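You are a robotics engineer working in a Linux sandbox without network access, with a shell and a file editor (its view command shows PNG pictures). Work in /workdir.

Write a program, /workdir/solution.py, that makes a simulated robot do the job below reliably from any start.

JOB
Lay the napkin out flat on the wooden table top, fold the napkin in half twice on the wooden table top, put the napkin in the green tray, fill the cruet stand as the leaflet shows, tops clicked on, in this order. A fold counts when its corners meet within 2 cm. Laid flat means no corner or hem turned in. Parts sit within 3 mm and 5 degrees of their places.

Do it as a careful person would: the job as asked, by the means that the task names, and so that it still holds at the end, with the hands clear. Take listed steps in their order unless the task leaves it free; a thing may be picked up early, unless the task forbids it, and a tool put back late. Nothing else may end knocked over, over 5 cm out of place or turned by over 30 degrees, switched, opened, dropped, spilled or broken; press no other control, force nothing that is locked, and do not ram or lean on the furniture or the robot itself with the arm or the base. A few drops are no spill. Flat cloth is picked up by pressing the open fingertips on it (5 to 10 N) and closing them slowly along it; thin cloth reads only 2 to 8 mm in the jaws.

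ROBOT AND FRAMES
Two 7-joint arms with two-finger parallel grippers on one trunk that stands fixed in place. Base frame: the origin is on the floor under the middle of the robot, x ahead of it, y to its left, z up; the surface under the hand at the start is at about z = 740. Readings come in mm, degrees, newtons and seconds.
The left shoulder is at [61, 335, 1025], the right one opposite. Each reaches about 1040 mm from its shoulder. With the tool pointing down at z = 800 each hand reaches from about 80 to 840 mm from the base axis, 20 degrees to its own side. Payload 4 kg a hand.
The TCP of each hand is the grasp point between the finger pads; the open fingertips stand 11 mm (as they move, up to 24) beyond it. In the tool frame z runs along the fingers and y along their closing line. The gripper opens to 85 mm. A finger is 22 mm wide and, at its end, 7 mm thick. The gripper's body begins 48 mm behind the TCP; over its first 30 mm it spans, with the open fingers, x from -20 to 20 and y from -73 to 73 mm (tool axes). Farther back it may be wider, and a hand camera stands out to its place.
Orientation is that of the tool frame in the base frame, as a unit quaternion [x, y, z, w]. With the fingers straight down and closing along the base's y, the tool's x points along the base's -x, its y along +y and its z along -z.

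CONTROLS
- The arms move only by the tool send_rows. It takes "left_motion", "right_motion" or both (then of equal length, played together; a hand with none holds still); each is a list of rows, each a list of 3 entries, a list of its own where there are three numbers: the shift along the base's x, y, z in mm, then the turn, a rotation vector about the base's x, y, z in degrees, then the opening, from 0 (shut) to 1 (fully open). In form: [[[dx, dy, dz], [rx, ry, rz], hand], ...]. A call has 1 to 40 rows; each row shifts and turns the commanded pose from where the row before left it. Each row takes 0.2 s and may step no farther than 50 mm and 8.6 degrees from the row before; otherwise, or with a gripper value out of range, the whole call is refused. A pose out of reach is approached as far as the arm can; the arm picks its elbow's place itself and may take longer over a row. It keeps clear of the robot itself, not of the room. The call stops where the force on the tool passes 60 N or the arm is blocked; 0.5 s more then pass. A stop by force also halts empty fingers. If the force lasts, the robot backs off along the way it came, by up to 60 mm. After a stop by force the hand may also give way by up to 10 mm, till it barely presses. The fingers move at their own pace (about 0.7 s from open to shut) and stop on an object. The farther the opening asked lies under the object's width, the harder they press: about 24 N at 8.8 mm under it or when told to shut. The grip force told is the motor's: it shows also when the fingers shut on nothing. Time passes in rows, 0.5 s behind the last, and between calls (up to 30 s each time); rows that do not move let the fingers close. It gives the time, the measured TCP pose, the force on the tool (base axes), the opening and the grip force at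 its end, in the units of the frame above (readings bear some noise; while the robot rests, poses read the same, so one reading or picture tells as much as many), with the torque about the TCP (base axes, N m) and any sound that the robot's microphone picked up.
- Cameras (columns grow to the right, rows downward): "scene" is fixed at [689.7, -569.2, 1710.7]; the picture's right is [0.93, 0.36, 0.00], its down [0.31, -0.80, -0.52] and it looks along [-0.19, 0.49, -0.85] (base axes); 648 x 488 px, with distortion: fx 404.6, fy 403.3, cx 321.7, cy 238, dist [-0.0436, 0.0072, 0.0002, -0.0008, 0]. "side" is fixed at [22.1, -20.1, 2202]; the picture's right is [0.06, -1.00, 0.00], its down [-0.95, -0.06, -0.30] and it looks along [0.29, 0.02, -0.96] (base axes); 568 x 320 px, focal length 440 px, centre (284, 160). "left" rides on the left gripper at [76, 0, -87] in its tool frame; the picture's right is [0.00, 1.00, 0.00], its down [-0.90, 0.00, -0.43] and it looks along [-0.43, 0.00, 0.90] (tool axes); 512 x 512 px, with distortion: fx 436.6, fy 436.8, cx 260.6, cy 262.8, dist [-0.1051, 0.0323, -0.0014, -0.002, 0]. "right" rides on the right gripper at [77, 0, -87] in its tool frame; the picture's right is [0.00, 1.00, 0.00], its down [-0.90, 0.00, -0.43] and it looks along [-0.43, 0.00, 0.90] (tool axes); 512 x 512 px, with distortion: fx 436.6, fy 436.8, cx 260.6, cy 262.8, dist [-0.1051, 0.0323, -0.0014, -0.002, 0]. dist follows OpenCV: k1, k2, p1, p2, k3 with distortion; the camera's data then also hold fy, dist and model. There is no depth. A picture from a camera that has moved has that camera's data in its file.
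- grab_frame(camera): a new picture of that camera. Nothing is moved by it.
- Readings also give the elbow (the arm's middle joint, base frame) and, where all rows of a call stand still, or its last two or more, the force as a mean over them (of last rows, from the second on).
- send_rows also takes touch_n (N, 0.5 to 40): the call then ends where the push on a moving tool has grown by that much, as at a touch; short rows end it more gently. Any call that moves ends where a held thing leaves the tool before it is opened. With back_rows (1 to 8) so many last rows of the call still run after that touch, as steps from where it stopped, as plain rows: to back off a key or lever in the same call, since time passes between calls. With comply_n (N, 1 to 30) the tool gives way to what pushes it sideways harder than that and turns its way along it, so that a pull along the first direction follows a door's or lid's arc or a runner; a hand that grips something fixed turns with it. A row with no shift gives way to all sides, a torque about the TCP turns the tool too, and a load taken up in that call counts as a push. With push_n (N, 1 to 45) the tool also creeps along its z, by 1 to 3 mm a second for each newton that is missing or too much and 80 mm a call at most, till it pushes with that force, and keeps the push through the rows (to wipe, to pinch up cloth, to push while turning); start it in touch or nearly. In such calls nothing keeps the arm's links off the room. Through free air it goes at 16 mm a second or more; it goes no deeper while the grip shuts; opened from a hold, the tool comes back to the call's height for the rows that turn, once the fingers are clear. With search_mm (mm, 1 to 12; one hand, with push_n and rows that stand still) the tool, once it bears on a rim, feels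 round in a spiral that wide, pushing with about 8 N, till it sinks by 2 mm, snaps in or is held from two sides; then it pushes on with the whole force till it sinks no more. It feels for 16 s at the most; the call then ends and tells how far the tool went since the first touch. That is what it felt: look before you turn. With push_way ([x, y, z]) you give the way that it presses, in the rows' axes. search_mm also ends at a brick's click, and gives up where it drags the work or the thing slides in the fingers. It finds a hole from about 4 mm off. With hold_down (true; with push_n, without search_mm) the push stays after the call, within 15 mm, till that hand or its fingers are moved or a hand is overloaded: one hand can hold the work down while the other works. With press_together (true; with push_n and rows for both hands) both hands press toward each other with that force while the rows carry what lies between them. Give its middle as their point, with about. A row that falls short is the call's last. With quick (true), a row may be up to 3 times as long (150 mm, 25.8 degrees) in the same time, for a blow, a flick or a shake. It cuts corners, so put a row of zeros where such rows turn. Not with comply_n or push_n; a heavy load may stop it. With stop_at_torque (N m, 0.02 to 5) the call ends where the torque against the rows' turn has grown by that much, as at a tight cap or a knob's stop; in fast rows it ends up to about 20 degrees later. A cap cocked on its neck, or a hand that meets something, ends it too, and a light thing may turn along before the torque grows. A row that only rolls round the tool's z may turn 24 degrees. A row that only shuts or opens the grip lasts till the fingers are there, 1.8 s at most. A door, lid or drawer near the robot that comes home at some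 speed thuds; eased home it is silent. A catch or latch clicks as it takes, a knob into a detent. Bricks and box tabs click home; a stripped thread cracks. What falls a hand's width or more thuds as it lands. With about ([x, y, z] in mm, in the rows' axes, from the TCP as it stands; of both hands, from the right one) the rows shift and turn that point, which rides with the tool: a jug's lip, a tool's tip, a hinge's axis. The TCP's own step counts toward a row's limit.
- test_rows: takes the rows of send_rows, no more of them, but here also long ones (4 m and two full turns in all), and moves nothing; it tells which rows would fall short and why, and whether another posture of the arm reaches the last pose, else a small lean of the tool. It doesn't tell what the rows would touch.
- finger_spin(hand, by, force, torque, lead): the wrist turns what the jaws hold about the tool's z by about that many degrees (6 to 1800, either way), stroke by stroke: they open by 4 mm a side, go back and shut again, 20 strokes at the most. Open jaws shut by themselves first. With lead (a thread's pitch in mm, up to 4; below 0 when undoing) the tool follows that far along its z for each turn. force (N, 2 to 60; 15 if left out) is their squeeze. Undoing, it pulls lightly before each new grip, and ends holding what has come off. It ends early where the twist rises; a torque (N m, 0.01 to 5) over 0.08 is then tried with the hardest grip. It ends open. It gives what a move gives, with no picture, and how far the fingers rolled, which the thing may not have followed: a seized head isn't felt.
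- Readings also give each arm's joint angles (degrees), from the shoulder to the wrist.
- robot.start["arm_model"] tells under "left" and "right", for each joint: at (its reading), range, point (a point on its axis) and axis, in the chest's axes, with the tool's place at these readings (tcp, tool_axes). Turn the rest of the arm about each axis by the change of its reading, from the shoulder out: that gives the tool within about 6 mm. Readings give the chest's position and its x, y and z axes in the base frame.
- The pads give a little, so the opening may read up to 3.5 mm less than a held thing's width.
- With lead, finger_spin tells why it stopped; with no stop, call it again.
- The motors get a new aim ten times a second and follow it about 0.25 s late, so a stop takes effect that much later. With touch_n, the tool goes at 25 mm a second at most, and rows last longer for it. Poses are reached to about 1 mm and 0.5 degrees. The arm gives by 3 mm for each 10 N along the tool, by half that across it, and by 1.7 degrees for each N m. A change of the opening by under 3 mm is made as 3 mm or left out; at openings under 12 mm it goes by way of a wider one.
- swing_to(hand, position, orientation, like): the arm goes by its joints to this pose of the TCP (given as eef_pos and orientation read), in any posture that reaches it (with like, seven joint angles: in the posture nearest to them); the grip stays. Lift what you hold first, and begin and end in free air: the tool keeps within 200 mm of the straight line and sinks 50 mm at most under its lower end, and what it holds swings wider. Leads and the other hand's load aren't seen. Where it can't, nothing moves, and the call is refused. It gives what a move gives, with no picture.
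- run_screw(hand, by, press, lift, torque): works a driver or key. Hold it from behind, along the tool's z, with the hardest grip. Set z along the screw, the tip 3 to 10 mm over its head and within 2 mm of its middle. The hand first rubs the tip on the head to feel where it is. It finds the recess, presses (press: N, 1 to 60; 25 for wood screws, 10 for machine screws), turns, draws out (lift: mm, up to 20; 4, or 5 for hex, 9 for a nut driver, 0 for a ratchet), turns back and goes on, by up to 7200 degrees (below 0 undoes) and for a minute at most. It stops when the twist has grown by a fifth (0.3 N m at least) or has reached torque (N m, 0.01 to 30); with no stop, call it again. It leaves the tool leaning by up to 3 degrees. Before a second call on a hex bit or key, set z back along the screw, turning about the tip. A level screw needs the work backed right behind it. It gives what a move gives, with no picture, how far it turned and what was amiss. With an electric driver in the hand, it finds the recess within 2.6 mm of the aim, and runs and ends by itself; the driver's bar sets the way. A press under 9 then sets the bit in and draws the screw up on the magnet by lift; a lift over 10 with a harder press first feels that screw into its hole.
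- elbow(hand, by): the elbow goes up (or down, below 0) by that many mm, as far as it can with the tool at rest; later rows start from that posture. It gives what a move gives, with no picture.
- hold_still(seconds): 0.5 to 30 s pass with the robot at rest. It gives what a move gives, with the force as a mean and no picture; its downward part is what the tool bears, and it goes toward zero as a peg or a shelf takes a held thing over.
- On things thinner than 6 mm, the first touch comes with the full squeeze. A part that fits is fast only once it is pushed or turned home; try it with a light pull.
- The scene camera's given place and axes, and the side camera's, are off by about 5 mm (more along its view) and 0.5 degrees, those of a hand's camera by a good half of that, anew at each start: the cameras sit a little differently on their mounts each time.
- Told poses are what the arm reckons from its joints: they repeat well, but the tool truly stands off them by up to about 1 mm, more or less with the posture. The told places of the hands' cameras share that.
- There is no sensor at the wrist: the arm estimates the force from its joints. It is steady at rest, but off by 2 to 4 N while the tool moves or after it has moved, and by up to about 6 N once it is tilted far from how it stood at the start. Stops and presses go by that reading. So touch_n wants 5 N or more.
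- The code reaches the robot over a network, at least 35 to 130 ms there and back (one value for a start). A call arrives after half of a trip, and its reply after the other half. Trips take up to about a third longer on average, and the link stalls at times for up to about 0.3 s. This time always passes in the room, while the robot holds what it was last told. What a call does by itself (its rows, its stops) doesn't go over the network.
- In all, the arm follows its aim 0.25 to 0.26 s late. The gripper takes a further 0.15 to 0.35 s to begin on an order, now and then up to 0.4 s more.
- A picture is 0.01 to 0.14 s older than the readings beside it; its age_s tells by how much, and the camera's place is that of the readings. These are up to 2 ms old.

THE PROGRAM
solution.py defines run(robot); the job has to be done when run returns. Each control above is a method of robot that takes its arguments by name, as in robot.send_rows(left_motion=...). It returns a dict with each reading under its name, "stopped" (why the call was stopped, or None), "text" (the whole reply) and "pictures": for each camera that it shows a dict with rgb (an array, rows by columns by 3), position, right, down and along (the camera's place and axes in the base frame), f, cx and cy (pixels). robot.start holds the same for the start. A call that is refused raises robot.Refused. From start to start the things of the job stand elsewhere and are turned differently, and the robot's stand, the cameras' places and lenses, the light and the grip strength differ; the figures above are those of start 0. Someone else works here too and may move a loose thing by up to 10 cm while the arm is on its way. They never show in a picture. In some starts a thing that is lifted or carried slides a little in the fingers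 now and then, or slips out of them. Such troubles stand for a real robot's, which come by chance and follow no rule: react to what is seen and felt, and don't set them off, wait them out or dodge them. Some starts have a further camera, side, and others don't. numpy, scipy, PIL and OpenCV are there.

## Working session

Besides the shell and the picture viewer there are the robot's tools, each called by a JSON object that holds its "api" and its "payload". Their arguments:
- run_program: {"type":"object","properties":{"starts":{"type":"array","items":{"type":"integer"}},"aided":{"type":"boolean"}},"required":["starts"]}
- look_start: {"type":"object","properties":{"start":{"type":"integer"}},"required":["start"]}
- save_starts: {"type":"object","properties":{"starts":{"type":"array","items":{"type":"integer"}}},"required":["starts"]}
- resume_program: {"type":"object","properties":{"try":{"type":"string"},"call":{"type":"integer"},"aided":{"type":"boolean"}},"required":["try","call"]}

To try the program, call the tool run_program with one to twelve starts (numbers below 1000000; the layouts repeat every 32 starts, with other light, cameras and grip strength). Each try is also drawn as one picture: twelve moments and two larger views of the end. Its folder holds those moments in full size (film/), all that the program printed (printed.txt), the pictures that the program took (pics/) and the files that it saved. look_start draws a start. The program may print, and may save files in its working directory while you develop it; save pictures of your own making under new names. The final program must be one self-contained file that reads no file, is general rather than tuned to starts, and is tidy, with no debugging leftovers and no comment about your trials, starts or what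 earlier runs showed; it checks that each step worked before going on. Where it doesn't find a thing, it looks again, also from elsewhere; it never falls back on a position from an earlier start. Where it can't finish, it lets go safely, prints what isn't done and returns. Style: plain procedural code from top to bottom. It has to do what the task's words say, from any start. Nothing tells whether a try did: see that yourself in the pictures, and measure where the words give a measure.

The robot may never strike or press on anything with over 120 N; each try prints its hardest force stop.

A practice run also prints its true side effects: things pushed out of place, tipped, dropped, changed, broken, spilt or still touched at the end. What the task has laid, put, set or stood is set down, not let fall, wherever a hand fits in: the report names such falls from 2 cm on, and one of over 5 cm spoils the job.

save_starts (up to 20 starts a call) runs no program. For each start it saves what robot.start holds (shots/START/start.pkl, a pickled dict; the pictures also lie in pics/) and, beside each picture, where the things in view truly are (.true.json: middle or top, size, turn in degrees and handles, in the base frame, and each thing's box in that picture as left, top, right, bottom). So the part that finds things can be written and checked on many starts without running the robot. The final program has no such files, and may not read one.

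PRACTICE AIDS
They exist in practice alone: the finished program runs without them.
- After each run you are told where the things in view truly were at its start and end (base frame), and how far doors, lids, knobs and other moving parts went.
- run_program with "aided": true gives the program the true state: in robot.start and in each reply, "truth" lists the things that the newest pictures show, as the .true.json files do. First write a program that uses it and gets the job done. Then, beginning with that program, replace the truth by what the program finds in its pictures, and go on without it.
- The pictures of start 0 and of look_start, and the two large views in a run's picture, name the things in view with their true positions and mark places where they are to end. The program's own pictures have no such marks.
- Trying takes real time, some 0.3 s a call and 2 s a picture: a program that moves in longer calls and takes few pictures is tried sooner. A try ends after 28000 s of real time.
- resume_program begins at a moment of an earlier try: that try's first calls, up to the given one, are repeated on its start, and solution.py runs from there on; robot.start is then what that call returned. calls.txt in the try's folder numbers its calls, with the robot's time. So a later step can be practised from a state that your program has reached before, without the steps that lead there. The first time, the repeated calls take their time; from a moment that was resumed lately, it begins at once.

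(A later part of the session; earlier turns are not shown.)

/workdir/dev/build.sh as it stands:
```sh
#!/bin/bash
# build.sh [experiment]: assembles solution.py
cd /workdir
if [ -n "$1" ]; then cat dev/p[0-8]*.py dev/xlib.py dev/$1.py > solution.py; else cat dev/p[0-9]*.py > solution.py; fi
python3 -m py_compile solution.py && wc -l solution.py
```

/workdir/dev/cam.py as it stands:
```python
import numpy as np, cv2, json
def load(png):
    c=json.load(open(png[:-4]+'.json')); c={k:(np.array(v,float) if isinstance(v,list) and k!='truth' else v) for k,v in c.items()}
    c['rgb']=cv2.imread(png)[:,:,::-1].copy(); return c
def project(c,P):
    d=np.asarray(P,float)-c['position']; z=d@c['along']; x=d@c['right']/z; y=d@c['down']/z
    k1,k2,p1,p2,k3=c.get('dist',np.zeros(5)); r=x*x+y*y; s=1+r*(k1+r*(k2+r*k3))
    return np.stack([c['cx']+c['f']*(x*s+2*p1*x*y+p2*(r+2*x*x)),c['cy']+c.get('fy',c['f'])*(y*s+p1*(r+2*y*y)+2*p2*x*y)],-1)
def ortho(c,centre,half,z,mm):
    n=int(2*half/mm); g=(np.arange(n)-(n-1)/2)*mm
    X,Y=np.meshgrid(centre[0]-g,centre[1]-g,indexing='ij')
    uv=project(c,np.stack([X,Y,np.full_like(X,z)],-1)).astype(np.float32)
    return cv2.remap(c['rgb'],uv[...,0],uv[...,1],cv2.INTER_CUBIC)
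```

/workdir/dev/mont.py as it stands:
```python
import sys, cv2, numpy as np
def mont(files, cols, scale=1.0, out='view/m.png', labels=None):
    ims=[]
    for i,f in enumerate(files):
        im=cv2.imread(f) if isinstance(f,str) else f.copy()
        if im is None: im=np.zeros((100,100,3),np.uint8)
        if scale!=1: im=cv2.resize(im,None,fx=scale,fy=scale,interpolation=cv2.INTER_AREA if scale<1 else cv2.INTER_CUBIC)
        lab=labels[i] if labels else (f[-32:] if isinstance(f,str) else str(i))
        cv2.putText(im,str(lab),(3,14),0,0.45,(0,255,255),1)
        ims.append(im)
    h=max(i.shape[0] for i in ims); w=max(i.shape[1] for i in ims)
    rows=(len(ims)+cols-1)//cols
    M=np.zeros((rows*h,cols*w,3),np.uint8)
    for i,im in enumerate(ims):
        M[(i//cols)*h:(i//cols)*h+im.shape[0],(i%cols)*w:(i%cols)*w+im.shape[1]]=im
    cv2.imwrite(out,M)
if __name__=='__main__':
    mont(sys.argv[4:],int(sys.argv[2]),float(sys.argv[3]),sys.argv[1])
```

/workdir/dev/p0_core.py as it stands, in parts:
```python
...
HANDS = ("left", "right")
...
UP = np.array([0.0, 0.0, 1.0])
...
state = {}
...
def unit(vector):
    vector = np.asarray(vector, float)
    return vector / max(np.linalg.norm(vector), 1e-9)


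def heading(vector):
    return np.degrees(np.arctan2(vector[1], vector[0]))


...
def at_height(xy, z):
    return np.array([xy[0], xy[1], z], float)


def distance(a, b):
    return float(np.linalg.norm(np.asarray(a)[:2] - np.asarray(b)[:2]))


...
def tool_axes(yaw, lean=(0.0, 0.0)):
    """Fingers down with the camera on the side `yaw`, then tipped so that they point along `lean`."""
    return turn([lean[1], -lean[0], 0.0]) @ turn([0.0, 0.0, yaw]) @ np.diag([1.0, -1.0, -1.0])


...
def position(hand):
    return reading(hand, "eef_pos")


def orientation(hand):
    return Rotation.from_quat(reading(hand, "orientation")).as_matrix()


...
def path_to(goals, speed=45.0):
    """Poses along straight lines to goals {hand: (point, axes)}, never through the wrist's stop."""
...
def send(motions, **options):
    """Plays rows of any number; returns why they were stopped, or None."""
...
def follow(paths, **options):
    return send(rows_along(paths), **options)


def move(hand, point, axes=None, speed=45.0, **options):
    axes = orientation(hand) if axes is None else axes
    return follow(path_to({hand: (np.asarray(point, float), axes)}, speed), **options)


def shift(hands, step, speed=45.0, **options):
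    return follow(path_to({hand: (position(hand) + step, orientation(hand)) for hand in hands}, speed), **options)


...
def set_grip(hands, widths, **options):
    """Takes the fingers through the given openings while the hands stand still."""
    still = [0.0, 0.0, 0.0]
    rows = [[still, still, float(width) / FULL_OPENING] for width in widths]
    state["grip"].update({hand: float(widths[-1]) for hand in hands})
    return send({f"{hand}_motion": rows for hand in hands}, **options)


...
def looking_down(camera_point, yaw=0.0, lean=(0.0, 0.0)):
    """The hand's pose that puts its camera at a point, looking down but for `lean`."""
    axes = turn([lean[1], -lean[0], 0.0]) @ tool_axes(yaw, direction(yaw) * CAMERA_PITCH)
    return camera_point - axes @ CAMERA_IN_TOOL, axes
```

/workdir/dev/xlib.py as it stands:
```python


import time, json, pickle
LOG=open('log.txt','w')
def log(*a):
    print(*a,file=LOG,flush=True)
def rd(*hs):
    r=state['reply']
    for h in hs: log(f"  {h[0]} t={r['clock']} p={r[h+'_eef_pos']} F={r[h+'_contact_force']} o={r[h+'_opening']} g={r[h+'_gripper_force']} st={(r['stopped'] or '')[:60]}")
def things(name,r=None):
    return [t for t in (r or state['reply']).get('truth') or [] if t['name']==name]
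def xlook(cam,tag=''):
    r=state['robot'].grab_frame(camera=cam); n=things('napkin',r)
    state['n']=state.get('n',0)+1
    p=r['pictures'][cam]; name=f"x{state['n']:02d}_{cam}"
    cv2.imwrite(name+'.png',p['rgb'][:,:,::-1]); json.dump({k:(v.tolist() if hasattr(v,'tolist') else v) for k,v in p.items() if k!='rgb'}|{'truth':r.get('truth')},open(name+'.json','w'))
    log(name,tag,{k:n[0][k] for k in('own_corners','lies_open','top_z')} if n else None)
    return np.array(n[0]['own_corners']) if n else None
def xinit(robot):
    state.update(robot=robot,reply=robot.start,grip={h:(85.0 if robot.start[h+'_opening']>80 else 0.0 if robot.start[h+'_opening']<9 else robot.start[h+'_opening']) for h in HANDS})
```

{"api": "run_program", "payload": {"starts": [2], "aided": true}}

```text
start 2: the program ran to its end; ended at 35 s after 21 calls; force stops 0; side effects: napkin is still touched; picture: runs/007_start2/film.png
truly, at the start (base frame, mm): napkin middle [413.0, -124.0, 754.0], its own corners [[389.0, -79.0, 741.0], [450.0, -66.0, 788.0], [554.0, -162.0, 741.0], [339.0, -196.0, 741.0]], 35% lying open; wooden table top top [585.0, -285.0, 740.0], turned -90.0 degrees; napkin tray top [332.0, 219.0, 745.0], turned -90.0 degrees; cruet stand middle [308.0, -381.0, 761.0], turned 27.0 degrees; oil cruet middle [474.0, -260.0, 794.0], turned 125.0 degrees; vinegar cruet middle [566.0, -471.0, 802.0], turned -141.0 degrees; cheese shaker middle [482.0, -365.0, 784.0], turned 81.0 degrees; chili shaker middle [475.0, -497.0, 784.0], turned 147.0 degrees; pourer middle [262.0, -571.0, 753.0], turned -100.0 degrees; pourer middle [379.0, -608.0, 753.0], turned 142.0 degrees; shaker top middle [454.0, -619.0, 748.0], turned 133.0 degrees; shaker top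 middle [585.0, -614.0, 748.0], turned -24.0 degrees; white serving board middle [425.0, -425.0, 744.0], turned -90.0 degrees; green tray middle [332.0, 219.0, 751.0], turned -90.0 degrees; cruet leaflet middle [756.0, -264.0, 873.0], turned -93.0 degrees
truly, at the end (base frame, mm): napkin middle [392.0, -77.0, 1032.0], its own corners [[406.0, -169.0, 929.0], [354.0, 12.0, 865.0], [446.0, 74.0, 1119.0], [388.0, -180.0, 1071.0]], 17% lying open; wooden table top top [585.0, -285.0, 740.0], turned -90.0 degrees; napkin tray top [332.0, 219.0, 745.0], turned -90.0 degrees; cruet stand middle [308.0, -381.0, 761.0], turned 27.0 degrees; oil cruet middle [474.0, -260.0, 794.0], turned 125.0 degrees; vinegar cruet middle [566.0, -471.0, 802.0], turned -141.0 degrees; cheese shaker middle [482.0, -365.0, 784.0], turned 81.0 degrees; chili shaker middle [475.0, -497.0, 784.0], turned 147.0 degrees; pourer middle [262.0, -571.0, 753.0], turned -100.0 degrees; pourer middle [379.0, -608.0, 753.0], turned 142.0 degrees; shaker top middle [454.0, -619.0, 748.0], turned 133.0 degrees; shaker top middle [585.0, -614.0, 748.0], turned -24.0 degrees; green tray middle [332.0, 219.0, 751.0], turned -90.0 degrees
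```

```bash
cd /workdir; cat runs/007_start2/log.txt | cut -c1-170; python3 dev/mont.py view/a.png 3 1 runs/007_start2/x01*.png runs/007_start2/x02*.png runs/007_start2/x05*.png
```

```text
  l t=5.2 p=[387.8, -59.8, 1188.2] F=[1.5, 1.0, 0.2] o=85.1 g=0.0 st=
  r t=5.2 p=[449.0, -448.9, 1050.8] F=[-0.4, 0.5, 0.6] o=85.1 g=0.0 st=
x01_left  {'own_corners': [[389.0, -79.0, 741.0], [450.0, -66.0, 788.0], [554.0, -162.0, 741.0], [339.0, -196.0, 741.0]], 'lies_open': 0.35, 'top_z': 788.0}
{'left': array([ 517.30911482, -152.11167634]), 'right': array([ 366.23558537, -169.50051153])}
  l t=9.9 p=[517.3, -151.5, 860.4] F=[1.3, 0.6, -1.1] o=38.4 g=0.1 st=
  r t=9.9 p=[366.7, -170.1, 860.1] F=[-2.3, -0.9, -0.4] o=38.4 g=0.1 st=
  l t=11.2 p=[517.2, -152.5, 771.8] F=[-0.2, 0.5, 1.5] o=38.4 g=0.2 st=
  r t=11.2 p=[365.2, -170.7, 772.2] F=[0.5, -0.4, 0.0] o=38.4 g=0.1 st=
  l t=12.8 p=[517.4, -152.9, 763.6] F=[-0.1, 1.7, 7.1] o=38.4 g=0.2 st=
  r t=12.8 p=[365.6, -170.4, 763.7] F=[-1.0, -1.8, 10.6] o=38.7 g=1.3 st=
  l t=20.5 p=[518.8, -153.1, 764.9] F=[1.0, -0.7, 6.6] o=2.6 g=15.8 st=
  r t=20.5 p=[366.4, -169.9, 765.2] F=[0.2, 1.1, 6.7] o=1.9 g=30.6 st=
  l t=22.8 p=[517.1, -152.4, 859.7] F=[0.7, 0.8, -0.7] o=1.9 g=15.7 st=
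  r t=22.8 p=[365.6, -169.7, 860.7] F=[0.6, 0.3, 0.4] o=1.9 g=30.2 st=
  l t=26.2 p=[419.4, 32.6, 1121.2] F=[4.6, -15.7, -1.0] o=1.9 g=33.9 st=
  r t=26.2 p=[416.6, -150.9, 1121.7] F=[-3.3, 14.1, 0.0] o=2.6 g=32.8 st=
x02_scene  {'own_corners': [[418.0, -158.0, 887.0], [381.0, 19.0, 840.0], [450.0, 40.0, 1119.0], [378.0, -152.0, 1071.0]], 'lies_open': 0.13, 'top_z': 1119.0}
  l t=27.2 p=[419.3, 40.3, 1120.7] F=[3.4, -14.1, -1.2] o=1.9 g=33.4 st=
  r t=27.2 p=[417.8, -158.7, 1121.3] F=[-1.5, 11.6, 0.4] o=1.9 g=31.3 st=
  l t=28.2 p=[419.6, 50.5, 1120.4] F=[1.5, -5.7, -0.6] o=1.9 g=33.9 st=
  r t=28.2 p=[419.1, -170.3, 1120.1] F=[-0.7, 2.0, 0.3] o=1.9 g=29.6 st=
  l t=29.1 p=[419.2, 53.7, 1119.9] F=[1.5, -10.8, -1.4] o=1.9 g=33.8 st=
  r t=29.1 p=[418.9, -173.3, 1120.8] F=[-1.3, 9.0, 1.2] o=1.9 g=30.0 st=
  l t=30.1 p=[418.5, 56.1, 1120.1] F=[2.7, -16.0, -2.6] o=1.9 g=33.8 st=
  r t=30.1 p=[418.0, -174.6, 1121.7] F=[-2.3, 15.4, 1.3] o=1.9 g=30.4 st=
x03_scene  {'own_corners': [[406.0, -166.0, 923.0], [357.0, 10.0, 864.0], [449.0, 63.0, 1117.0], [396.0, -197.0, 1071.0]], 'lies_open': 0.19, 'top_z': 1117.0}
  l t=31.1 p=[417.7, 57.8, 1120.1] F=[3.6, -24.0, -3.8] o=2.6 g=34.2 st=
  r t=31.1 p=[417.4, -176.8, 1121.6] F=[-2.7, 22.4, 0.6] o=1.9 g=31.3 st=
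  l t=32.0 p=[417.2, 60.6, 1120.7] F=[3.5, -29.7, -1.6] o=2.6 g=33.7 st=
  r t=32.0 p=[416.4, -178.0, 1122.5] F=[-3.1, 27.6, 0.9] o=3.2 g=33.9 st=
x04_scene  {'own_corners': [[412.0, -170.0, 925.0], [363.0, 17.0, 872.0], [447.0, 68.0, 1118.0], [396.0, -193.0, 1068.0]], 'lies_open': 0.17, 'top_z': 1118.0}
  l t=33.0 p=[417.3, 66.2, 1121.3] F=[1.3, -30.5, -0.4] o=2.9 g=33.7 st=
  r t=33.0 p=[412.8, -174.0, 1123.0] F=[-2.4, 29.4, 1.6] o=3.2 g=33.6 st=
  l t=34.5 p=[415.7, 67.6, 1121.3] F=[0.8, -10.1, -1.1] o=1.9 g=33.9 st=stopped in row 2 (right hand): the arm was blocked; the comm
  r t=34.5 p=[408.4, -165.1, 1125.3] F=[-2.4, 9.3, 0.2] o=1.9 g=30.0 st=stopped in row 2 (right hand): the arm was blocked; the comm
x05_scene  {'own_corners': [[406.0, -170.0, 929.0], [354.0, 12.0, 865.0], [446.0, 74.0, 1119.0], [388.0, -180.0, 1071.0]], 'lies_open': 0.17, 'top_z': 1121.0}
```

View /workdir/view/a.png

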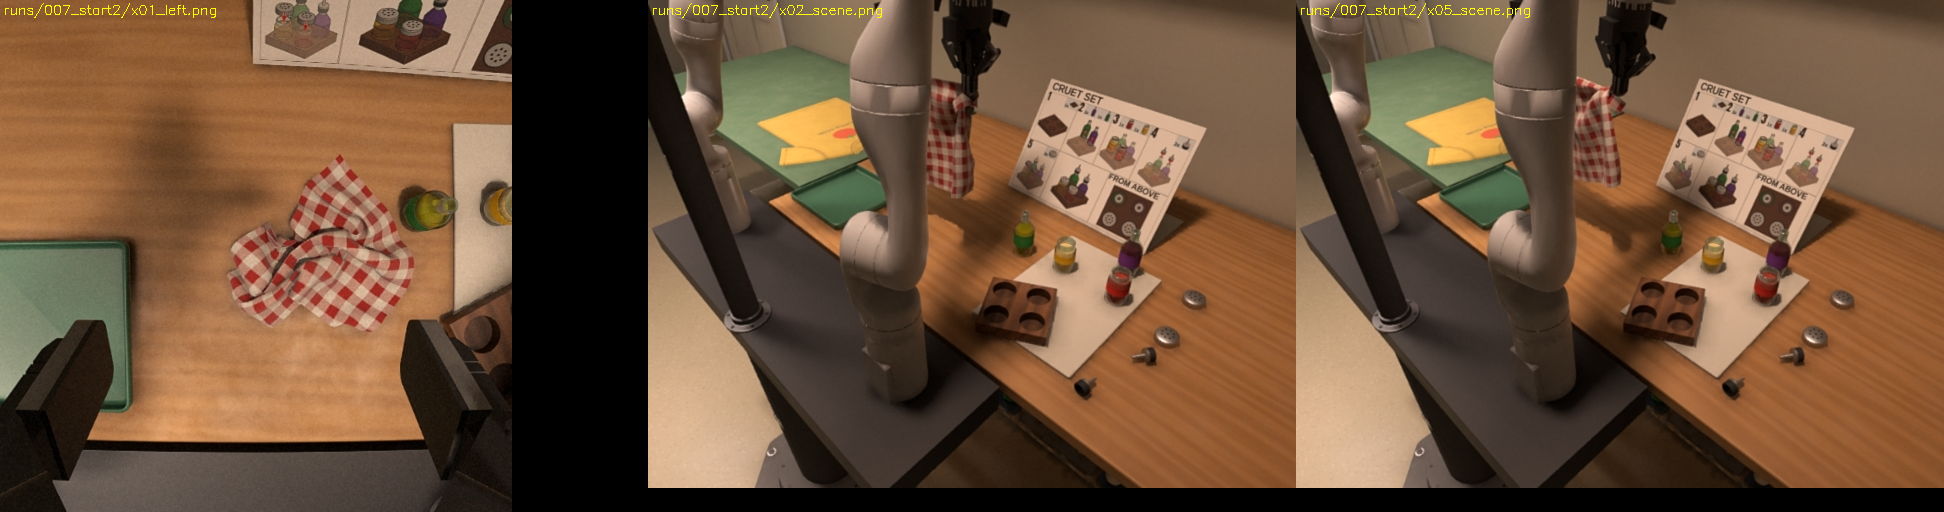

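```bash
cd /workdir
cat runs/007_start2/calls.txt | tr '\n' ';'; cat > dev/x2.py <<'E'
def run(robot):
    xinit(robot); rd(*HANDS)
    P={h:position(h) for h in HANDS}; R={h:orientation(h) for h in HANDS}
    def go(x,z,sp): follow(path_to({h:(np.array([x,P[h][1],z]),R[h]) for h in HANDS},sp)); rd(*HANDS)
    go(270,1080,40); go(270,1035,30); xlook('scene'); go(540,775,25); go(580,770,20); xlook('scene')
    set_grip(HANDS,[15,30,40]); shift(HANDS,UP*120)
    follow(path_to({'left':looking_down(np.array([400,-60,1250.])),'right':(np.array([450,-450,1050.]),tool_axes(0))})); rd(*HANDS)
    xlook('left')
E
dev/build.sh x2
```

```text
1 5.2 s send_rows;2 5.2 s grab_frame;3 7.0 s send_rows;4 9.9 s send_rows;5 11.2 s send_rows;6 12.8 s send_rows;7 20.5 s send_rows;8 22.8 s send_rows;9 26.2 s send_rows;10 26.3 s grab_frame;11 27.2 s send_rows;12 28.2 s send_rows;13 29.1 s send_rows;14 30.1 s send_rows;15 30.1 s grab_frame;16 31.1 s send_rows;17 32.0 s send_rows;18 32.0 s grab_frame;19 33.0 s send_rows;20 34.5 s send_rows;21 34.5 s grab_frame;238 solution.py
```

{"api": "resume_program", "payload": {"try": "007_start2", "call": 12, "aided": true}}

```text
start 2: the program ran to its end; ended at 42 s after 10 calls; force stops 0; side effects: none; picture: runs/008_start2/film.png
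truly, at the start (base frame, mm): napkin middle [413.0, -124.0, 754.0], its own corners [[389.0, -79.0, 741.0], [450.0, -66.0, 788.0], [554.0, -162.0, 741.0], [339.0, -196.0, 741.0]], 35% lying open; wooden table top top [585.0, -285.0, 740.0], turned -90.0 degrees; napkin tray top [332.0, 219.0, 745.0], turned -90.0 degrees; cruet stand middle [308.0, -381.0, 761.0], turned 27.0 degrees; oil cruet middle [474.0, -260.0, 794.0], turned 125.0 degrees; vinegar cruet middle [566.0, -471.0, 802.0], turned -141.0 degrees; cheese shaker middle [482.0, -365.0, 784.0], turned 81.0 degrees; chili shaker middle [475.0, -497.0, 784.0], turned 147.0 degrees; pourer middle [262.0, -571.0, 753.0], turned -100.0 degrees; pourer middle [379.0, -608.0, 753.0], turned 142.0 degrees; shaker top middle [454.0, -619.0, 748.0], turned 133.0 degrees; shaker top middle [585.0, -614.0, 748.0], turned -24.0 degrees; white serving board middle [425.0, -425.0, 744.0], turned -90.0 degrees; green tray middle [332.0, 219.0, 751.0], turned -90.0 degrees; cruet leaflet middle [756.0, -264.0, 873.0], turned -93.0 degrees
truly, at the end (base frame, mm): napkin middle [500.0, -91.0, 747.0], its own corners [[399.0, -195.0, 741.0], [319.0, -2.0, 741.0], [619.0, 64.0, 756.0], [540.0, -187.0, 746.0]], 62% lying open; wooden table top top [585.0, -285.0, 740.0], turned -90.0 degrees; napkin tray top [332.0, 219.0, 745.0], turned -90.0 degrees; cruet stand middle [308.0, -381.0, 761.0], turned 27.0 degrees; oil cruet middle [474.0, -260.0, 794.0], turned 125.0 degrees; vinegar cruet middle [566.0, -471.0, 802.0], turned -141.0 degrees; cheese shaker middle [482.0, -365.0, 784.0], turned 81.0 degrees; chili shaker middle [475.0, -497.0, 784.0], turned 147.0 degrees; pourer middle [262.0, -571.0, 753.0],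 turned -100.0 degrees; pourer middle [379.0, -608.0, 753.0], turned 142.0 degrees; shaker top middle [454.0, -619.0, 748.0], turned 133.0 degrees; shaker top middle [585.0, -614.0, 748.0], turned -24.0 degrees; white serving board middle [425.0, -425.0, 744.0], turned -90.0 degrees; cruet leaflet middle [756.0, -264.0, 873.0], turned -93.0 degrees
```

```bash
cd /workdir; d=$(ls -d runs/* | tail -1); cat $d/log.txt | cut -c1-170; python3 dev/mont.py view/a.png 2 1.2 $d/x02*.png $d/x03*.png
```

```text
  l t=28.2 p=[419.7, 50.7, 1120.3] F=[1.5, -5.7, -0.6] o=1.9 g=33.8 st=
  r t=28.2 p=[419.2, -170.3, 1120.3] F=[-0.7, 2.0, 0.3] o=1.9 g=30.0 st=
  l t=29.5 p=[270.5, 51.5, 1080.4] F=[1.2, -3.2, -1.6] o=1.9 g=33.7 st=
  r t=29.5 p=[270.0, -170.9, 1080.7] F=[-2.5, 2.9, -0.3] o=1.9 g=30.2 st=
  l t=30.6 p=[270.0, 51.3, 1035.0] F=[0.0, -5.0, 0.4] o=1.9 g=33.9 st=
  r t=30.6 p=[270.3, -170.2, 1034.5] F=[-1.0, 3.0, 1.6] o=1.9 g=30.3 st=
x01_scene  {'own_corners': [[260.0, -172.0, 834.0], [225.0, -4.0, 760.0], [301.0, 57.0, 1033.0], [243.0, -198.0, 991.0]], 'lies_open': 0.16, 'top_z': 1033.0}
  l t=34.3 p=[539.8, 49.8, 775.4] F=[0.9, -2.5, -0.2] o=1.9 g=33.8 st=
  r t=34.3 p=[541.1, -170.4, 776.3] F=[-2.1, 2.3, 1.7] o=1.9 g=30.2 st=
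  l t=35.4 p=[580.0, 50.9, 770.4] F=[-0.5, -2.6, -0.5] o=1.9 g=33.5 st=
  r t=35.4 p=[580.2, -168.6, 774.6] F=[-3.1, 2.2, 8.7] o=1.9 g=29.9 st=
x02_scene  {'own_corners': [[394.0, -193.0, 741.0], [318.0, 0.0, 741.0], [611.0, 56.0, 769.0], [539.0, -190.0, 741.0]], 'lies_open': 0.61, 'top_z': 772.0}
  l t=42.3 p=[368.5, -59.7, 1138.2] F=[-0.8, -0.9, -0.5] o=40.0 g=0.0 st=
  r t=42.3 p=[451.3, -449.5, 1048.8] F=[0.2, 0.7, 1.7] o=40.0 g=0.1 st=
x03_left  {'own_corners': [[399.0, -195.0, 741.0], [319.0, -2.0, 741.0], [619.0, 64.0, 756.0], [540.0, -187.0, 746.0]], 'lies_open': 0.62, 'top_z': 783.0}
```

View /workdir/view/a.png

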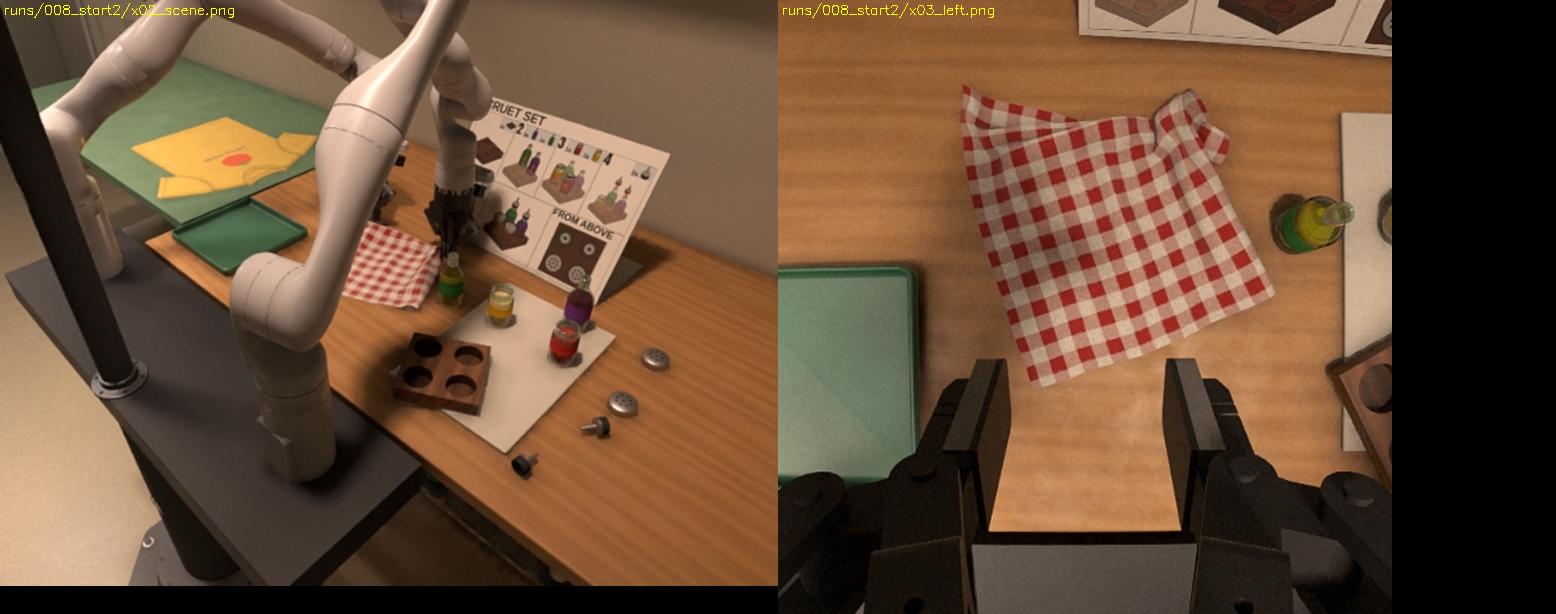

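```bash
cd /workdir; python3 - <<'E'
import sys; sys.path.insert(0,'dev')
from cam import *; from mont import mont
c=load('runs/008_start2/x03_left.png'); im=ortho(c,(480,-70),190,741,0.5)[:,:,::-1].copy()
n=[t for t in c['truth'] if t['name']=='napkin'][0]; print(n)
for i,p in enumerate(n['own_corners']): cv2.putText(im,str(i),(int(380+(-70-p[1])*2),int(380+(480-p[0])*2)),0,0.7,(255,0,0),2)
cv2.imwrite('view/a.png',im)
E
```

```text
{'name': 'napkin', 'centre': [500.0, -91.0, 747.0], 'corners': [[319.0, -2.0, 741.0], [412.0, -235.0, 755.0], [602.0, -158.0, 772.0], [619.0, 64.0, 756.0]], 'top_z': 783.0, 'own_corners': [[399.0, -195.0, 741.0], [319.0, -2.0, 741.0], [619.0, 64.0, 756.0], [540.0, -187.0, 746.0]], 'lies_open': 0.62}
```

View /workdir/view/a.png

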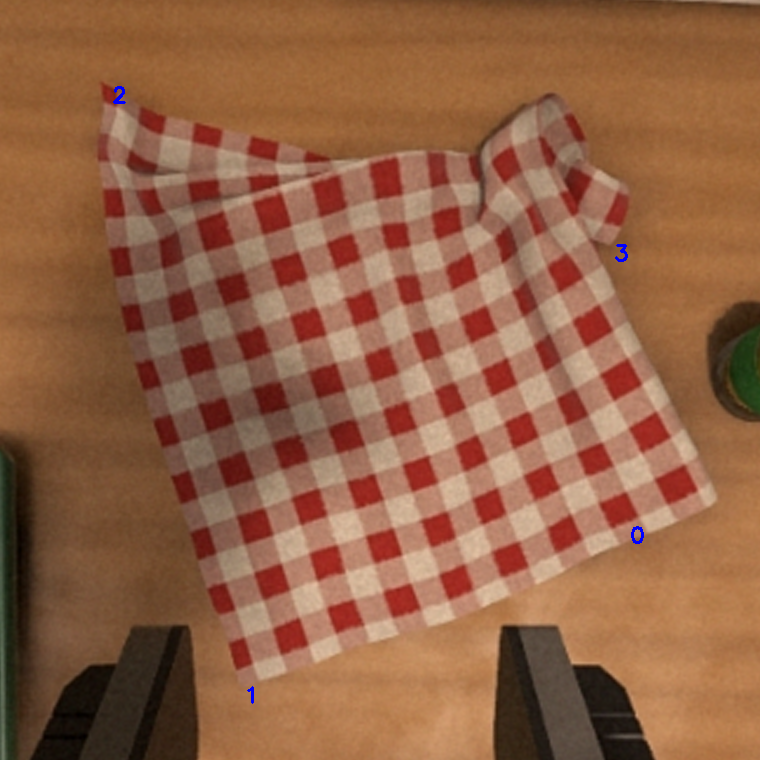

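```bash
cd /workdir
cat > dev/xcloth.py <<'E'
def pinch2(pts,width=38,n=3):
    hs=list(pts)
    for h in hs: state['grip'][h]=width
    follow(path_to({h:(at_height(p[0],900),p[1]) for h,p in pts.items()}))
    follow(path_to({h:(at_height(p[0],771),p[1]) for h,p in pts.items()},30))
    set_grip(hs,[width]*4,push_n=7); rd(*hs)
    set_grip(hs,list(np.linspace(width,0,n+1)[1:]),push_n=7); rd(*hs)
def top(c=(420,-60),tag=''):
    follow(path_to({'left':looking_down(np.array([c[0],c[1],1230.])),'right':(np.array([450,-400,1000.]),tool_axes(0))}))
    return xlook('left',tag)
def stretch():
    steps={h:[(position(h)+[0,s*3*k,0],orientation(h)) for k in range(1,30)] for h,s in(('left',1),('right',-1))}
    follow(steps,touch_n=6); rd(*HANDS); log('span',distance(position('left'),position('right')))
def go(x,z,sp,lean=0,yc=None,span=None):
    P={h:position(h) for h in HANDS}
    yc=(P['left'][1]+P['right'][1])/2 if yc is None else yc; span=span or distance(P['left'],P['right'])
    follow(path_to({h:(np.array([x,yc+s*span/2,z]),tool_axes(0,(lean,0))) for h,s in(('left',1),('right',-1))},sp)); rd(*HANDS)
def unpinch(width,push=4):
    set_grip(HANDS,[0]*4,push_n=push); rd(*HANDS)
    n=3
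    send({f'{h}_motion':[[[0,s*width/2/n,0],[0,0,0],width*(k+1)/n/85] for k in range(n)]+[[[0,0,0],[0,0,0],width/85]]*2 for h,s in(('left',1),('right',-1))},push_n=push); rd(*HANDS)
    for h in HANDS: state['grip'][h]=width
E
(cat dev/xcloth.py; cat <<'E'
def run(robot):
    xinit(robot); C=xlook('left')
    move('left',[500,100,1000],tool_axes(0))
    e=unit(C[2][:2]-C[1][:2]); n=np.array([e[1],-e[0]]); yaw=heading(e)-90
    pinch2({'left':(C[2][:2]-e*26+n*12,tool_axes(yaw)),'right':(C[1][:2]+e*24+n*12,tool_axes(yaw))},30)
    shift(HANDS,UP*250,35); rd(*HANDS)
    go(420,1100,35,yc=-64,span=215); stretch(); sp=distance(position('left'),position('right'))-4
    xlook('scene')
    go(240,1080,40,yc=-64,span=sp); go(250,1035,30,yc=-64,span=sp); go(540,780,25,yc=-64,span=sp); go(580,770,15,yc=-64,span=sp); xlook('scene')
    unpinch(30); shift(HANDS,UP*120); top()
E
) > dev/x2.py; dev/build.sh x2; tail -2 runs/008_start2/calls.txt
```

```text
262 solution.py
21 42.3 s send_rows
22 42.4 s grab_frame
```

{"api": "resume_program", "payload": {"try": "008_start2", "call": 22, "aided": true}}

```text
start 2: the program ran to its end; ended at 82 s after 20 calls; force stops 0; side effects: none; picture: runs/009_start2/film.png
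truly, at the start (base frame, mm): napkin middle [413.0, -124.0, 754.0], its own corners [[389.0, -79.0, 741.0], [450.0, -66.0, 788.0], [554.0, -162.0, 741.0], [339.0, -196.0, 741.0]], 35% lying open; wooden table top top [585.0, -285.0, 740.0], turned -90.0 degrees; napkin tray top [332.0, 219.0, 745.0], turned -90.0 degrees; cruet stand middle [308.0, -381.0, 761.0], turned 27.0 degrees; oil cruet middle [474.0, -260.0, 794.0], turned 125.0 degrees; vinegar cruet middle [566.0, -471.0, 802.0], turned -141.0 degrees; cheese shaker middle [482.0, -365.0, 784.0], turned 81.0 degrees; chili shaker middle [475.0, -497.0, 784.0], turned 147.0 degrees; pourer middle [262.0, -571.0, 753.0], turned -100.0 degrees; pourer middle [379.0, -608.0, 753.0], turned 142.0 degrees; shaker top middle [454.0, -619.0, 748.0], turned 133.0 degrees; shaker top middle [585.0, -614.0, 748.0], turned -24.0 degrees; white serving board middle [425.0, -425.0, 744.0], turned -90.0 degrees; green tray middle [332.0, 219.0, 751.0], turned -90.0 degrees; cruet leaflet middle [756.0, -264.0, 873.0], turned -93.0 degrees
truly, at the end (base frame, mm): napkin middle [447.0, -77.0, 743.0], its own corners [[306.0, -240.0, 741.0], [570.0, -211.0, 759.0], [589.0, 72.0, 758.0], [286.0, 70.0, 741.0]], 90% lying open; wooden table top top [585.0, -285.0, 740.0], turned -90.0 degrees; napkin tray top [332.0, 219.0, 745.0], turned -90.0 degrees; cruet stand middle [308.0, -381.0, 761.0], turned 27.0 degrees; oil cruet middle [474.0, -260.0, 794.0], turned 125.0 degrees; vinegar cruet middle [566.0, -471.0, 802.0], turned -141.0 degrees; cheese shaker middle [482.0, -365.0, 784.0], turned 81.0 degrees; chili shaker middle [475.0, -497.0, 784.0], turned 147.0 degrees; pourer middle [262.0, -571.0, 753.0],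 turned -100.0 degrees; pourer middle [379.0, -608.0, 753.0], turned 142.0 degrees; shaker top middle [454.0, -619.0, 748.0], turned 133.0 degrees; shaker top middle [585.0, -614.0, 748.0], turned -24.0 degrees; white serving board middle [425.0, -425.0, 744.0], turned -90.0 degrees; cruet leaflet middle [756.0, -264.0, 873.0], turned -93.0 degrees
```

```bash
cd /workdir; d=$(ls -d runs/* | tail -1); cat $d/log.txt | cut -c1-170; python3 dev/mont.py view/a.png 2 1.2 $d/x03*.png $d/x04*.png
```

```text
x01_left  {'own_corners': [[399.0, -195.0, 741.0], [319.0, -2.0, 741.0], [619.0, 64.0, 756.0], [540.0, -187.0, 746.0]], 'lies_open': 0.62, 'top_z': 783.0}
  l t=52.2 p=[598.2, 47.2, 764.5] F=[0.4, 0.1, 8.3] o=30.1 g=0.3 st=
  r t=52.2 p=[345.1, -8.1, 764.5] F=[-1.0, -3.3, 10.0] o=30.4 g=1.1 st=
  l t=59.4 p=[596.9, 45.8, 764.9] F=[-1.1, -1.9, 7.9] o=1.6 g=14.5 st=
  r t=59.4 p=[346.7, -6.9, 765.7] F=[2.5, -1.0, 7.2] o=8.3 g=24.0 st=
  l t=61.5 p=[594.9, 45.5, 1009.2] F=[-4.0, -0.7, -0.5] o=1.6 g=14.6 st=
  r t=61.5 p=[346.3, -7.9, 1013.6] F=[1.9, 0.6, 0.4] o=3.2 g=7.5 st=
  l t=64.1 p=[421.7, 45.8, 1100.3] F=[1.5, 0.4, -1.8] o=1.6 g=13.9 st=
  r t=64.1 p=[419.1, -172.2, 1099.0] F=[0.3, -0.9, -1.8] o=1.9 g=2.5 st=
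  l t=66.3 p=[421.5, 61.3, 1101.5] F=[1.3, -4.7, -1.7] o=1.6 g=14.7 st=stopped in row 8 (right hand): the force on the tool changed
  r t=66.3 p=[419.0, -188.5, 1098.5] F=[0.2, 4.6, -0.1] o=1.6 g=33.6 st=stopped in row 8 (right hand): the force on the tool changed
span 249.8125096947709
x02_scene  {'own_corners': [[438.0, -197.0, 767.0], [416.0, -204.0, 1062.0], [399.0, 61.0, 1077.0], [416.0, 96.0, 781.0]], 'lies_open': 0.08, 'top_z': 1087.0}
  l t=67.9 p=[240.5, 60.4, 1078.8] F=[1.7, -1.5, -1.0] o=1.6 g=14.5 st=
  r t=67.9 p=[239.9, -188.4, 1080.4] F=[-0.8, 2.0, -1.1] o=1.6 g=33.9 st=
  l t=69.0 p=[250.2, 58.7, 1036.1] F=[0.4, -0.2, -0.5] o=1.6 g=15.1 st=
  r t=69.0 p=[249.8, -187.3, 1035.2] F=[-0.8, 0.1, -1.5] o=1.6 g=34.2 st=
  l t=72.7 p=[539.7, 58.1, 779.0] F=[-1.1, -1.2, -0.4] o=1.6 g=14.9 st=
  r t=72.7 p=[539.8, -187.4, 779.5] F=[-0.4, 0.7, 0.9] o=1.6 g=34.0 st=
  l t=73.9 p=[579.2, 59.6, 769.8] F=[-1.3, -1.2, 0.5] o=1.6 g=14.6 st=
  r t=73.9 p=[580.6, -185.9, 772.6] F=[-2.5, 0.4, 7.7] o=1.6 g=33.2 st=
x03_scene  {'own_corners': [[307.0, -239.0, 741.0], [577.0, -197.0, 751.0], [557.0, 60.0, 746.0], [285.0, 70.0, 741.0]], 'lies_open': 0.86, 'top_z': 757.0}
  l t=75.3 p=[579.8, 59.0, 767.6] F=[0.6, -0.8, 0.6] o=1.6 g=14.5 st=
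  r t=75.3 p=[580.7, -186.1, 773.2] F=[-1.5, 0.3, 4.2] o=1.6 g=33.9 st=
  l t=76.8 p=[579.8, 75.5, 765.1] F=[-0.8, -0.7, 1.5] o=29.4 g=0.2 st=
  r t=76.8 p=[579.6, -201.7, 771.2] F=[0.6, -2.7, 1.0] o=29.4 g=0.1 st=
x04_left  {'own_corners': [[306.0, -240.0, 741.0], [570.0, -211.0, 759.0], [589.0, 72.0, 758.0], [286.0, 70.0, 741.0]], 'lies_open': 0.9, 'top_z': 763.0}
```

View /workdir/view/a.png

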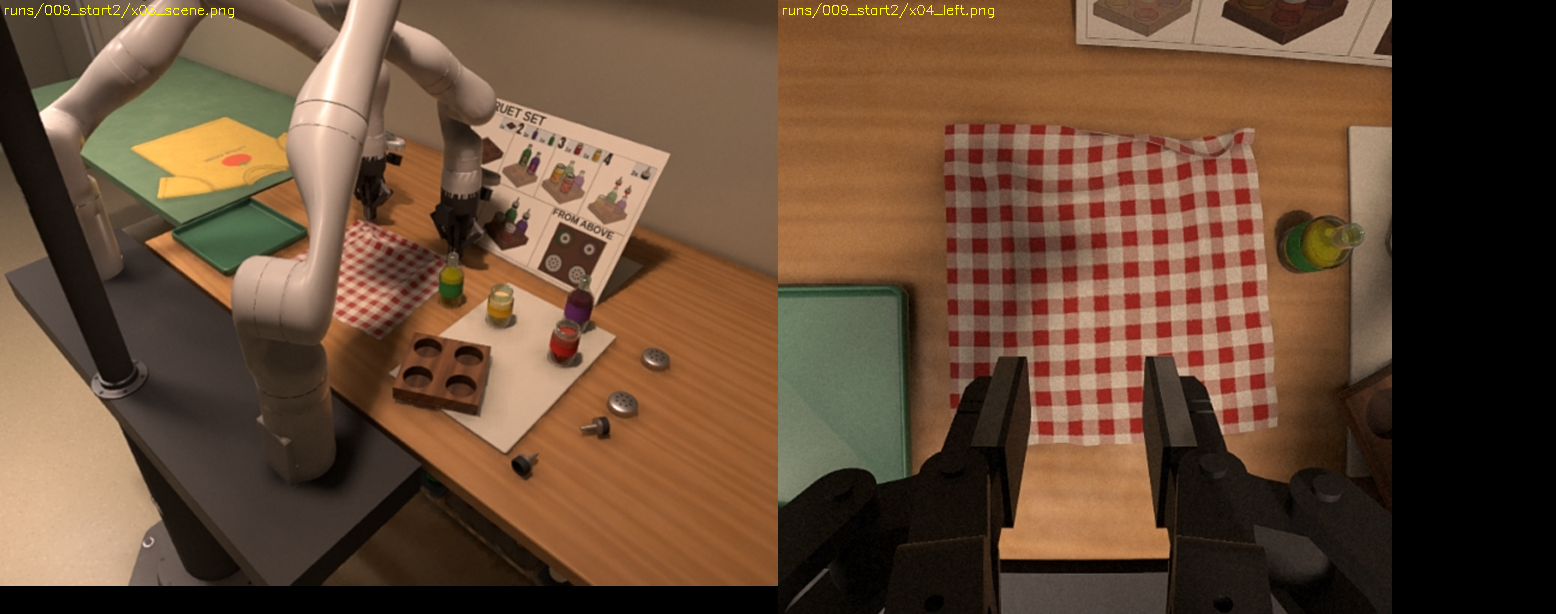

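```bash
cd /workdir
(cat dev/xcloth.py; cat <<'E'
def run(robot):
    xinit(robot); C=xlook('left')
    move('left',[450,100,1000],tool_axes(0))
    e=unit(C[3][:2]-C[0][:2]); n=np.array([e[1],-e[0]]); yaw=heading(e)-90
    pinch2({'left':(C[3][:2]-e*24+n*12,tool_axes(yaw)),'right':(C[0][:2]+e*24+n*12,tool_axes(yaw))},30,5)
    go(480,1100,35,yc=-60,span=225); stretch(); sp=distance(position('left'),position('right'))-4
    k=dict(yc=-60,span=sp)
    go(610,1085,40,**k); go(600,1050,30,**k); go(320,780,25,**k); go(290,769,15,**k)
    unpinch(30); shift(HANDS,UP*120)
    for h in HANDS: state['grip'][h]=85
    C=top((400,-60))
    move('left',[450,100,1000],tool_axes(0))
    a=(C[3]+C[2])[:2]/2; b=(C[0]+C[1])[:2]/2; e=unit(a-b); yaw=heading(e)
    pinch2({'left':(a-e*14,tool_axes(yaw-180)),'right':(b+e*14,tool_axes(yaw))},30,5)
    def by(dx,z,sp): follow(path_to({h:(np.array([position(h)[0]+dx,position(h)[1],z]),orientation(h)) for h in HANDS},sp)); rd(*HANDS)
    by(0,930,20); xlook('scene'); by(-40,930,20); by(10,905,10); xlook('scene'); by(140,778,15); by(20,772,10); xlook('scene')
    set_grip(HANDS,[12,24]); shift(HANDS,UP*120)
    for h in HANDS: state['grip'][h]=85
    top((430,-60))
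E
) > dev/x2.py; dev/build.sh x2; tail -1 runs/009_start2/calls.txt
```

```text
271 solution.py
42 81.7 s grab_frame
```

{"api": "resume_program", "payload": {"try": "009_start2", "call": 42, "aided": true}}

```text
start 2: the program ran to its end; ended at 145 s after 34 calls; force stops 0; side effects: none; picture: runs/010_start2/film.png
truly, at the start (base frame, mm): napkin middle [413.0, -124.0, 754.0], its own corners [[389.0, -79.0, 741.0], [450.0, -66.0, 788.0], [554.0, -162.0, 741.0], [339.0, -196.0, 741.0]], 35% lying open; wooden table top top [585.0, -285.0, 740.0], turned -90.0 degrees; napkin tray top [332.0, 219.0, 745.0], turned -90.0 degrees; cruet stand middle [308.0, -381.0, 761.0], turned 27.0 degrees; oil cruet middle [474.0, -260.0, 794.0], turned 125.0 degrees; vinegar cruet middle [566.0, -471.0, 802.0], turned -141.0 degrees; cheese shaker middle [482.0, -365.0, 784.0], turned 81.0 degrees; chili shaker middle [475.0, -497.0, 784.0], turned 147.0 degrees; pourer middle [262.0, -571.0, 753.0], turned -100.0 degrees; pourer middle [379.0, -608.0, 753.0], turned 142.0 degrees; shaker top middle [454.0, -619.0, 748.0], turned 133.0 degrees; shaker top middle [585.0, -614.0, 748.0], turned -24.0 degrees; white serving board middle [425.0, -425.0, 744.0], turned -90.0 degrees; green tray middle [332.0, 219.0, 751.0], turned -90.0 degrees; cruet leaflet middle [756.0, -264.0, 873.0], turned -93.0 degrees
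truly, at the end (base frame, mm): napkin middle [450.0, 120.0, 757.0], its own corners [[505.0, 164.0, 741.0], [437.0, 50.0, 751.0], [540.0, 201.0, 743.0], [274.0, 158.0, 748.0]], 32% lying open; wooden table top top [585.0, -285.0, 740.0], turned -90.0 degrees; napkin tray top [331.0, 219.0, 745.0], turned -90.0 degrees; cruet stand middle [308.0, -381.0, 761.0], turned 27.0 degrees; oil cruet middle [474.0, -260.0, 794.0], turned 125.0 degrees; vinegar cruet middle [566.0, -471.0, 802.0], turned -141.0 degrees; cheese shaker middle [482.0, -365.0, 784.0], turned 81.0 degrees; chili shaker middle [475.0, -497.0, 784.0], turned 147.0 degrees; pourer middle [262.0, -571.0, 753.0], turned -100.0 degrees; pourer middle [379.0, -608.0, 753.0], turned 142.0 degrees; shaker top middle [454.0, -619.0, 748.0], turned 133.0 degrees; shaker top middle [585.0, -614.0, 748.0], turned -24.0 degrees; white serving board middle [425.0, -425.0, 744.0], turned -90.0 degrees; cruet leaflet middle [756.0, -264.0, 873.0], turned -93.0 degrees
```

```bash
cd /workdir; d=$(ls -d runs/* | tail -1); cat $d/log.txt | cut -c1-170 | grep -v "st=$"; grep "o=[1-9]\.." $d/log.txt | sed -n '1,2p;21,24p';  python3 dev/mont.py view/a.png 3 1 $d/x02*.png $d/x04*.png $d/x06*.png
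```

```text
x01_left  {'own_corners': [[306.0, -240.0, 741.0], [570.0, -211.0, 759.0], [589.0, 72.0, 758.0], [286.0, 70.0, 741.0]], 'lies_open': 0.9, 'top_z': 763.0}
span 400.4007992000016
x02_left  {'own_corners': [[506.0, 165.0, 741.0], [437.0, 50.0, 751.0], [540.0, 201.0, 743.0], [274.0, 158.0, 747.0]], 'lies_open': 0.31, 'top_z': 783.0}
x03_scene  {'own_corners': [[506.0, 165.0, 741.0], [437.0, 50.0, 751.0], [540.0, 201.0, 743.0], [274.0, 158.0, 747.0]], 'lies_open': 0.31, 'top_z': 783.0}
x04_scene  {'own_corners': [[506.0, 165.0, 741.0], [437.0, 50.0, 751.0], [540.0, 201.0, 743.0], [274.0, 158.0, 747.0]], 'lies_open': 0.31, 'top_z': 783.0}
x05_scene  {'own_corners': [[505.0, 164.0, 741.0], [437.0, 50.0, 751.0], [540.0, 201.0, 743.0], [274.0, 158.0, 748.0]], 'lies_open': 0.32, 'top_z': 783.0}
x06_left  {'own_corners': [[505.0, 164.0, 741.0], [437.0, 50.0, 751.0], [540.0, 201.0, 743.0], [274.0, 158.0, 748.0]], 'lies_open': 0.32, 'top_z': 783.0}
  l t=92.9 p=[299.9, 45.3, 765.5] F=[0.8, -1.5, 6.2] o=7.0 g=31.1 st=
  l t=96.4 p=[479.7, 54.8, 1096.4] F=[1.0, -0.4, 0.4] o=1.9 g=13.3 st=
```

View /workdir/view/a.png

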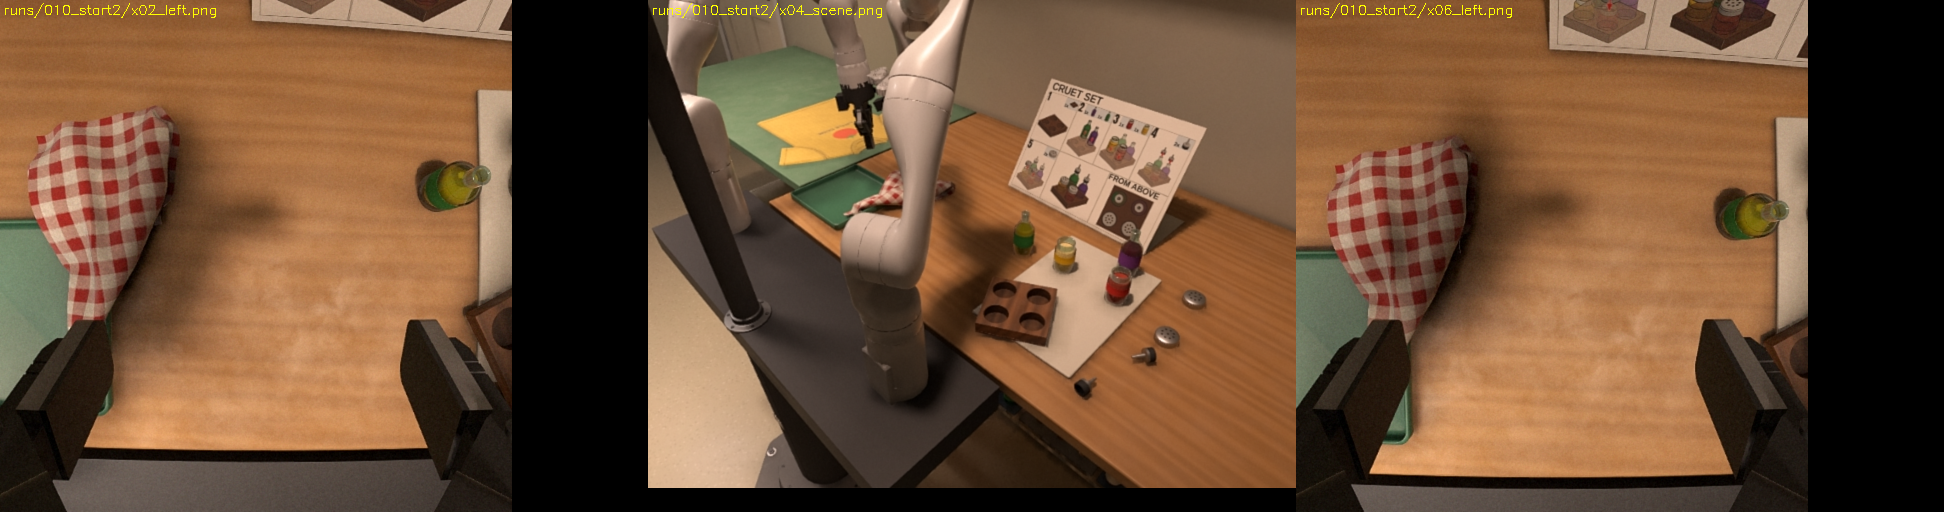

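```bash
cd /workdir; sed -n 2,10p runs/010_start2/log.txt | cut -c1-140
```

```text
  l t=89.4 p=[299.5, 46.3, 764.3] F=[-0.2, 1.8, 7.2] o=30.1 g=0.2 st=
  r t=89.4 p=[315.8, -215.7, 766.7] F=[-0.3, -0.3, 2.1] o=29.4 g=0.1 st=
  l t=92.9 p=[299.9, 45.3, 765.5] F=[0.8, -1.5, 6.2] o=7.0 g=31.1 st=
  r t=92.9 p=[316.3, -215.6, 765.1] F=[0.0, -1.5, 5.9] o=0.0 g=26.7 st=
  l t=96.4 p=[479.7, 54.8, 1096.4] F=[1.0, -0.4, 0.4] o=1.9 g=13.3 st=
  r t=96.4 p=[479.4, -171.8, 1097.5] F=[-0.2, -0.9, 0.4] o=0.0 g=27.3 st=
  l t=102.8 p=[480.0, 141.5, 1096.9] F=[0.8, -1.1, 0.1] o=1.9 g=13.1 st=
  r t=102.8 p=[479.2, -258.9, 1097.5] F=[-0.7, -1.1, 2.2] o=0.0 g=27.1 st=
span 400.4007992000016
```

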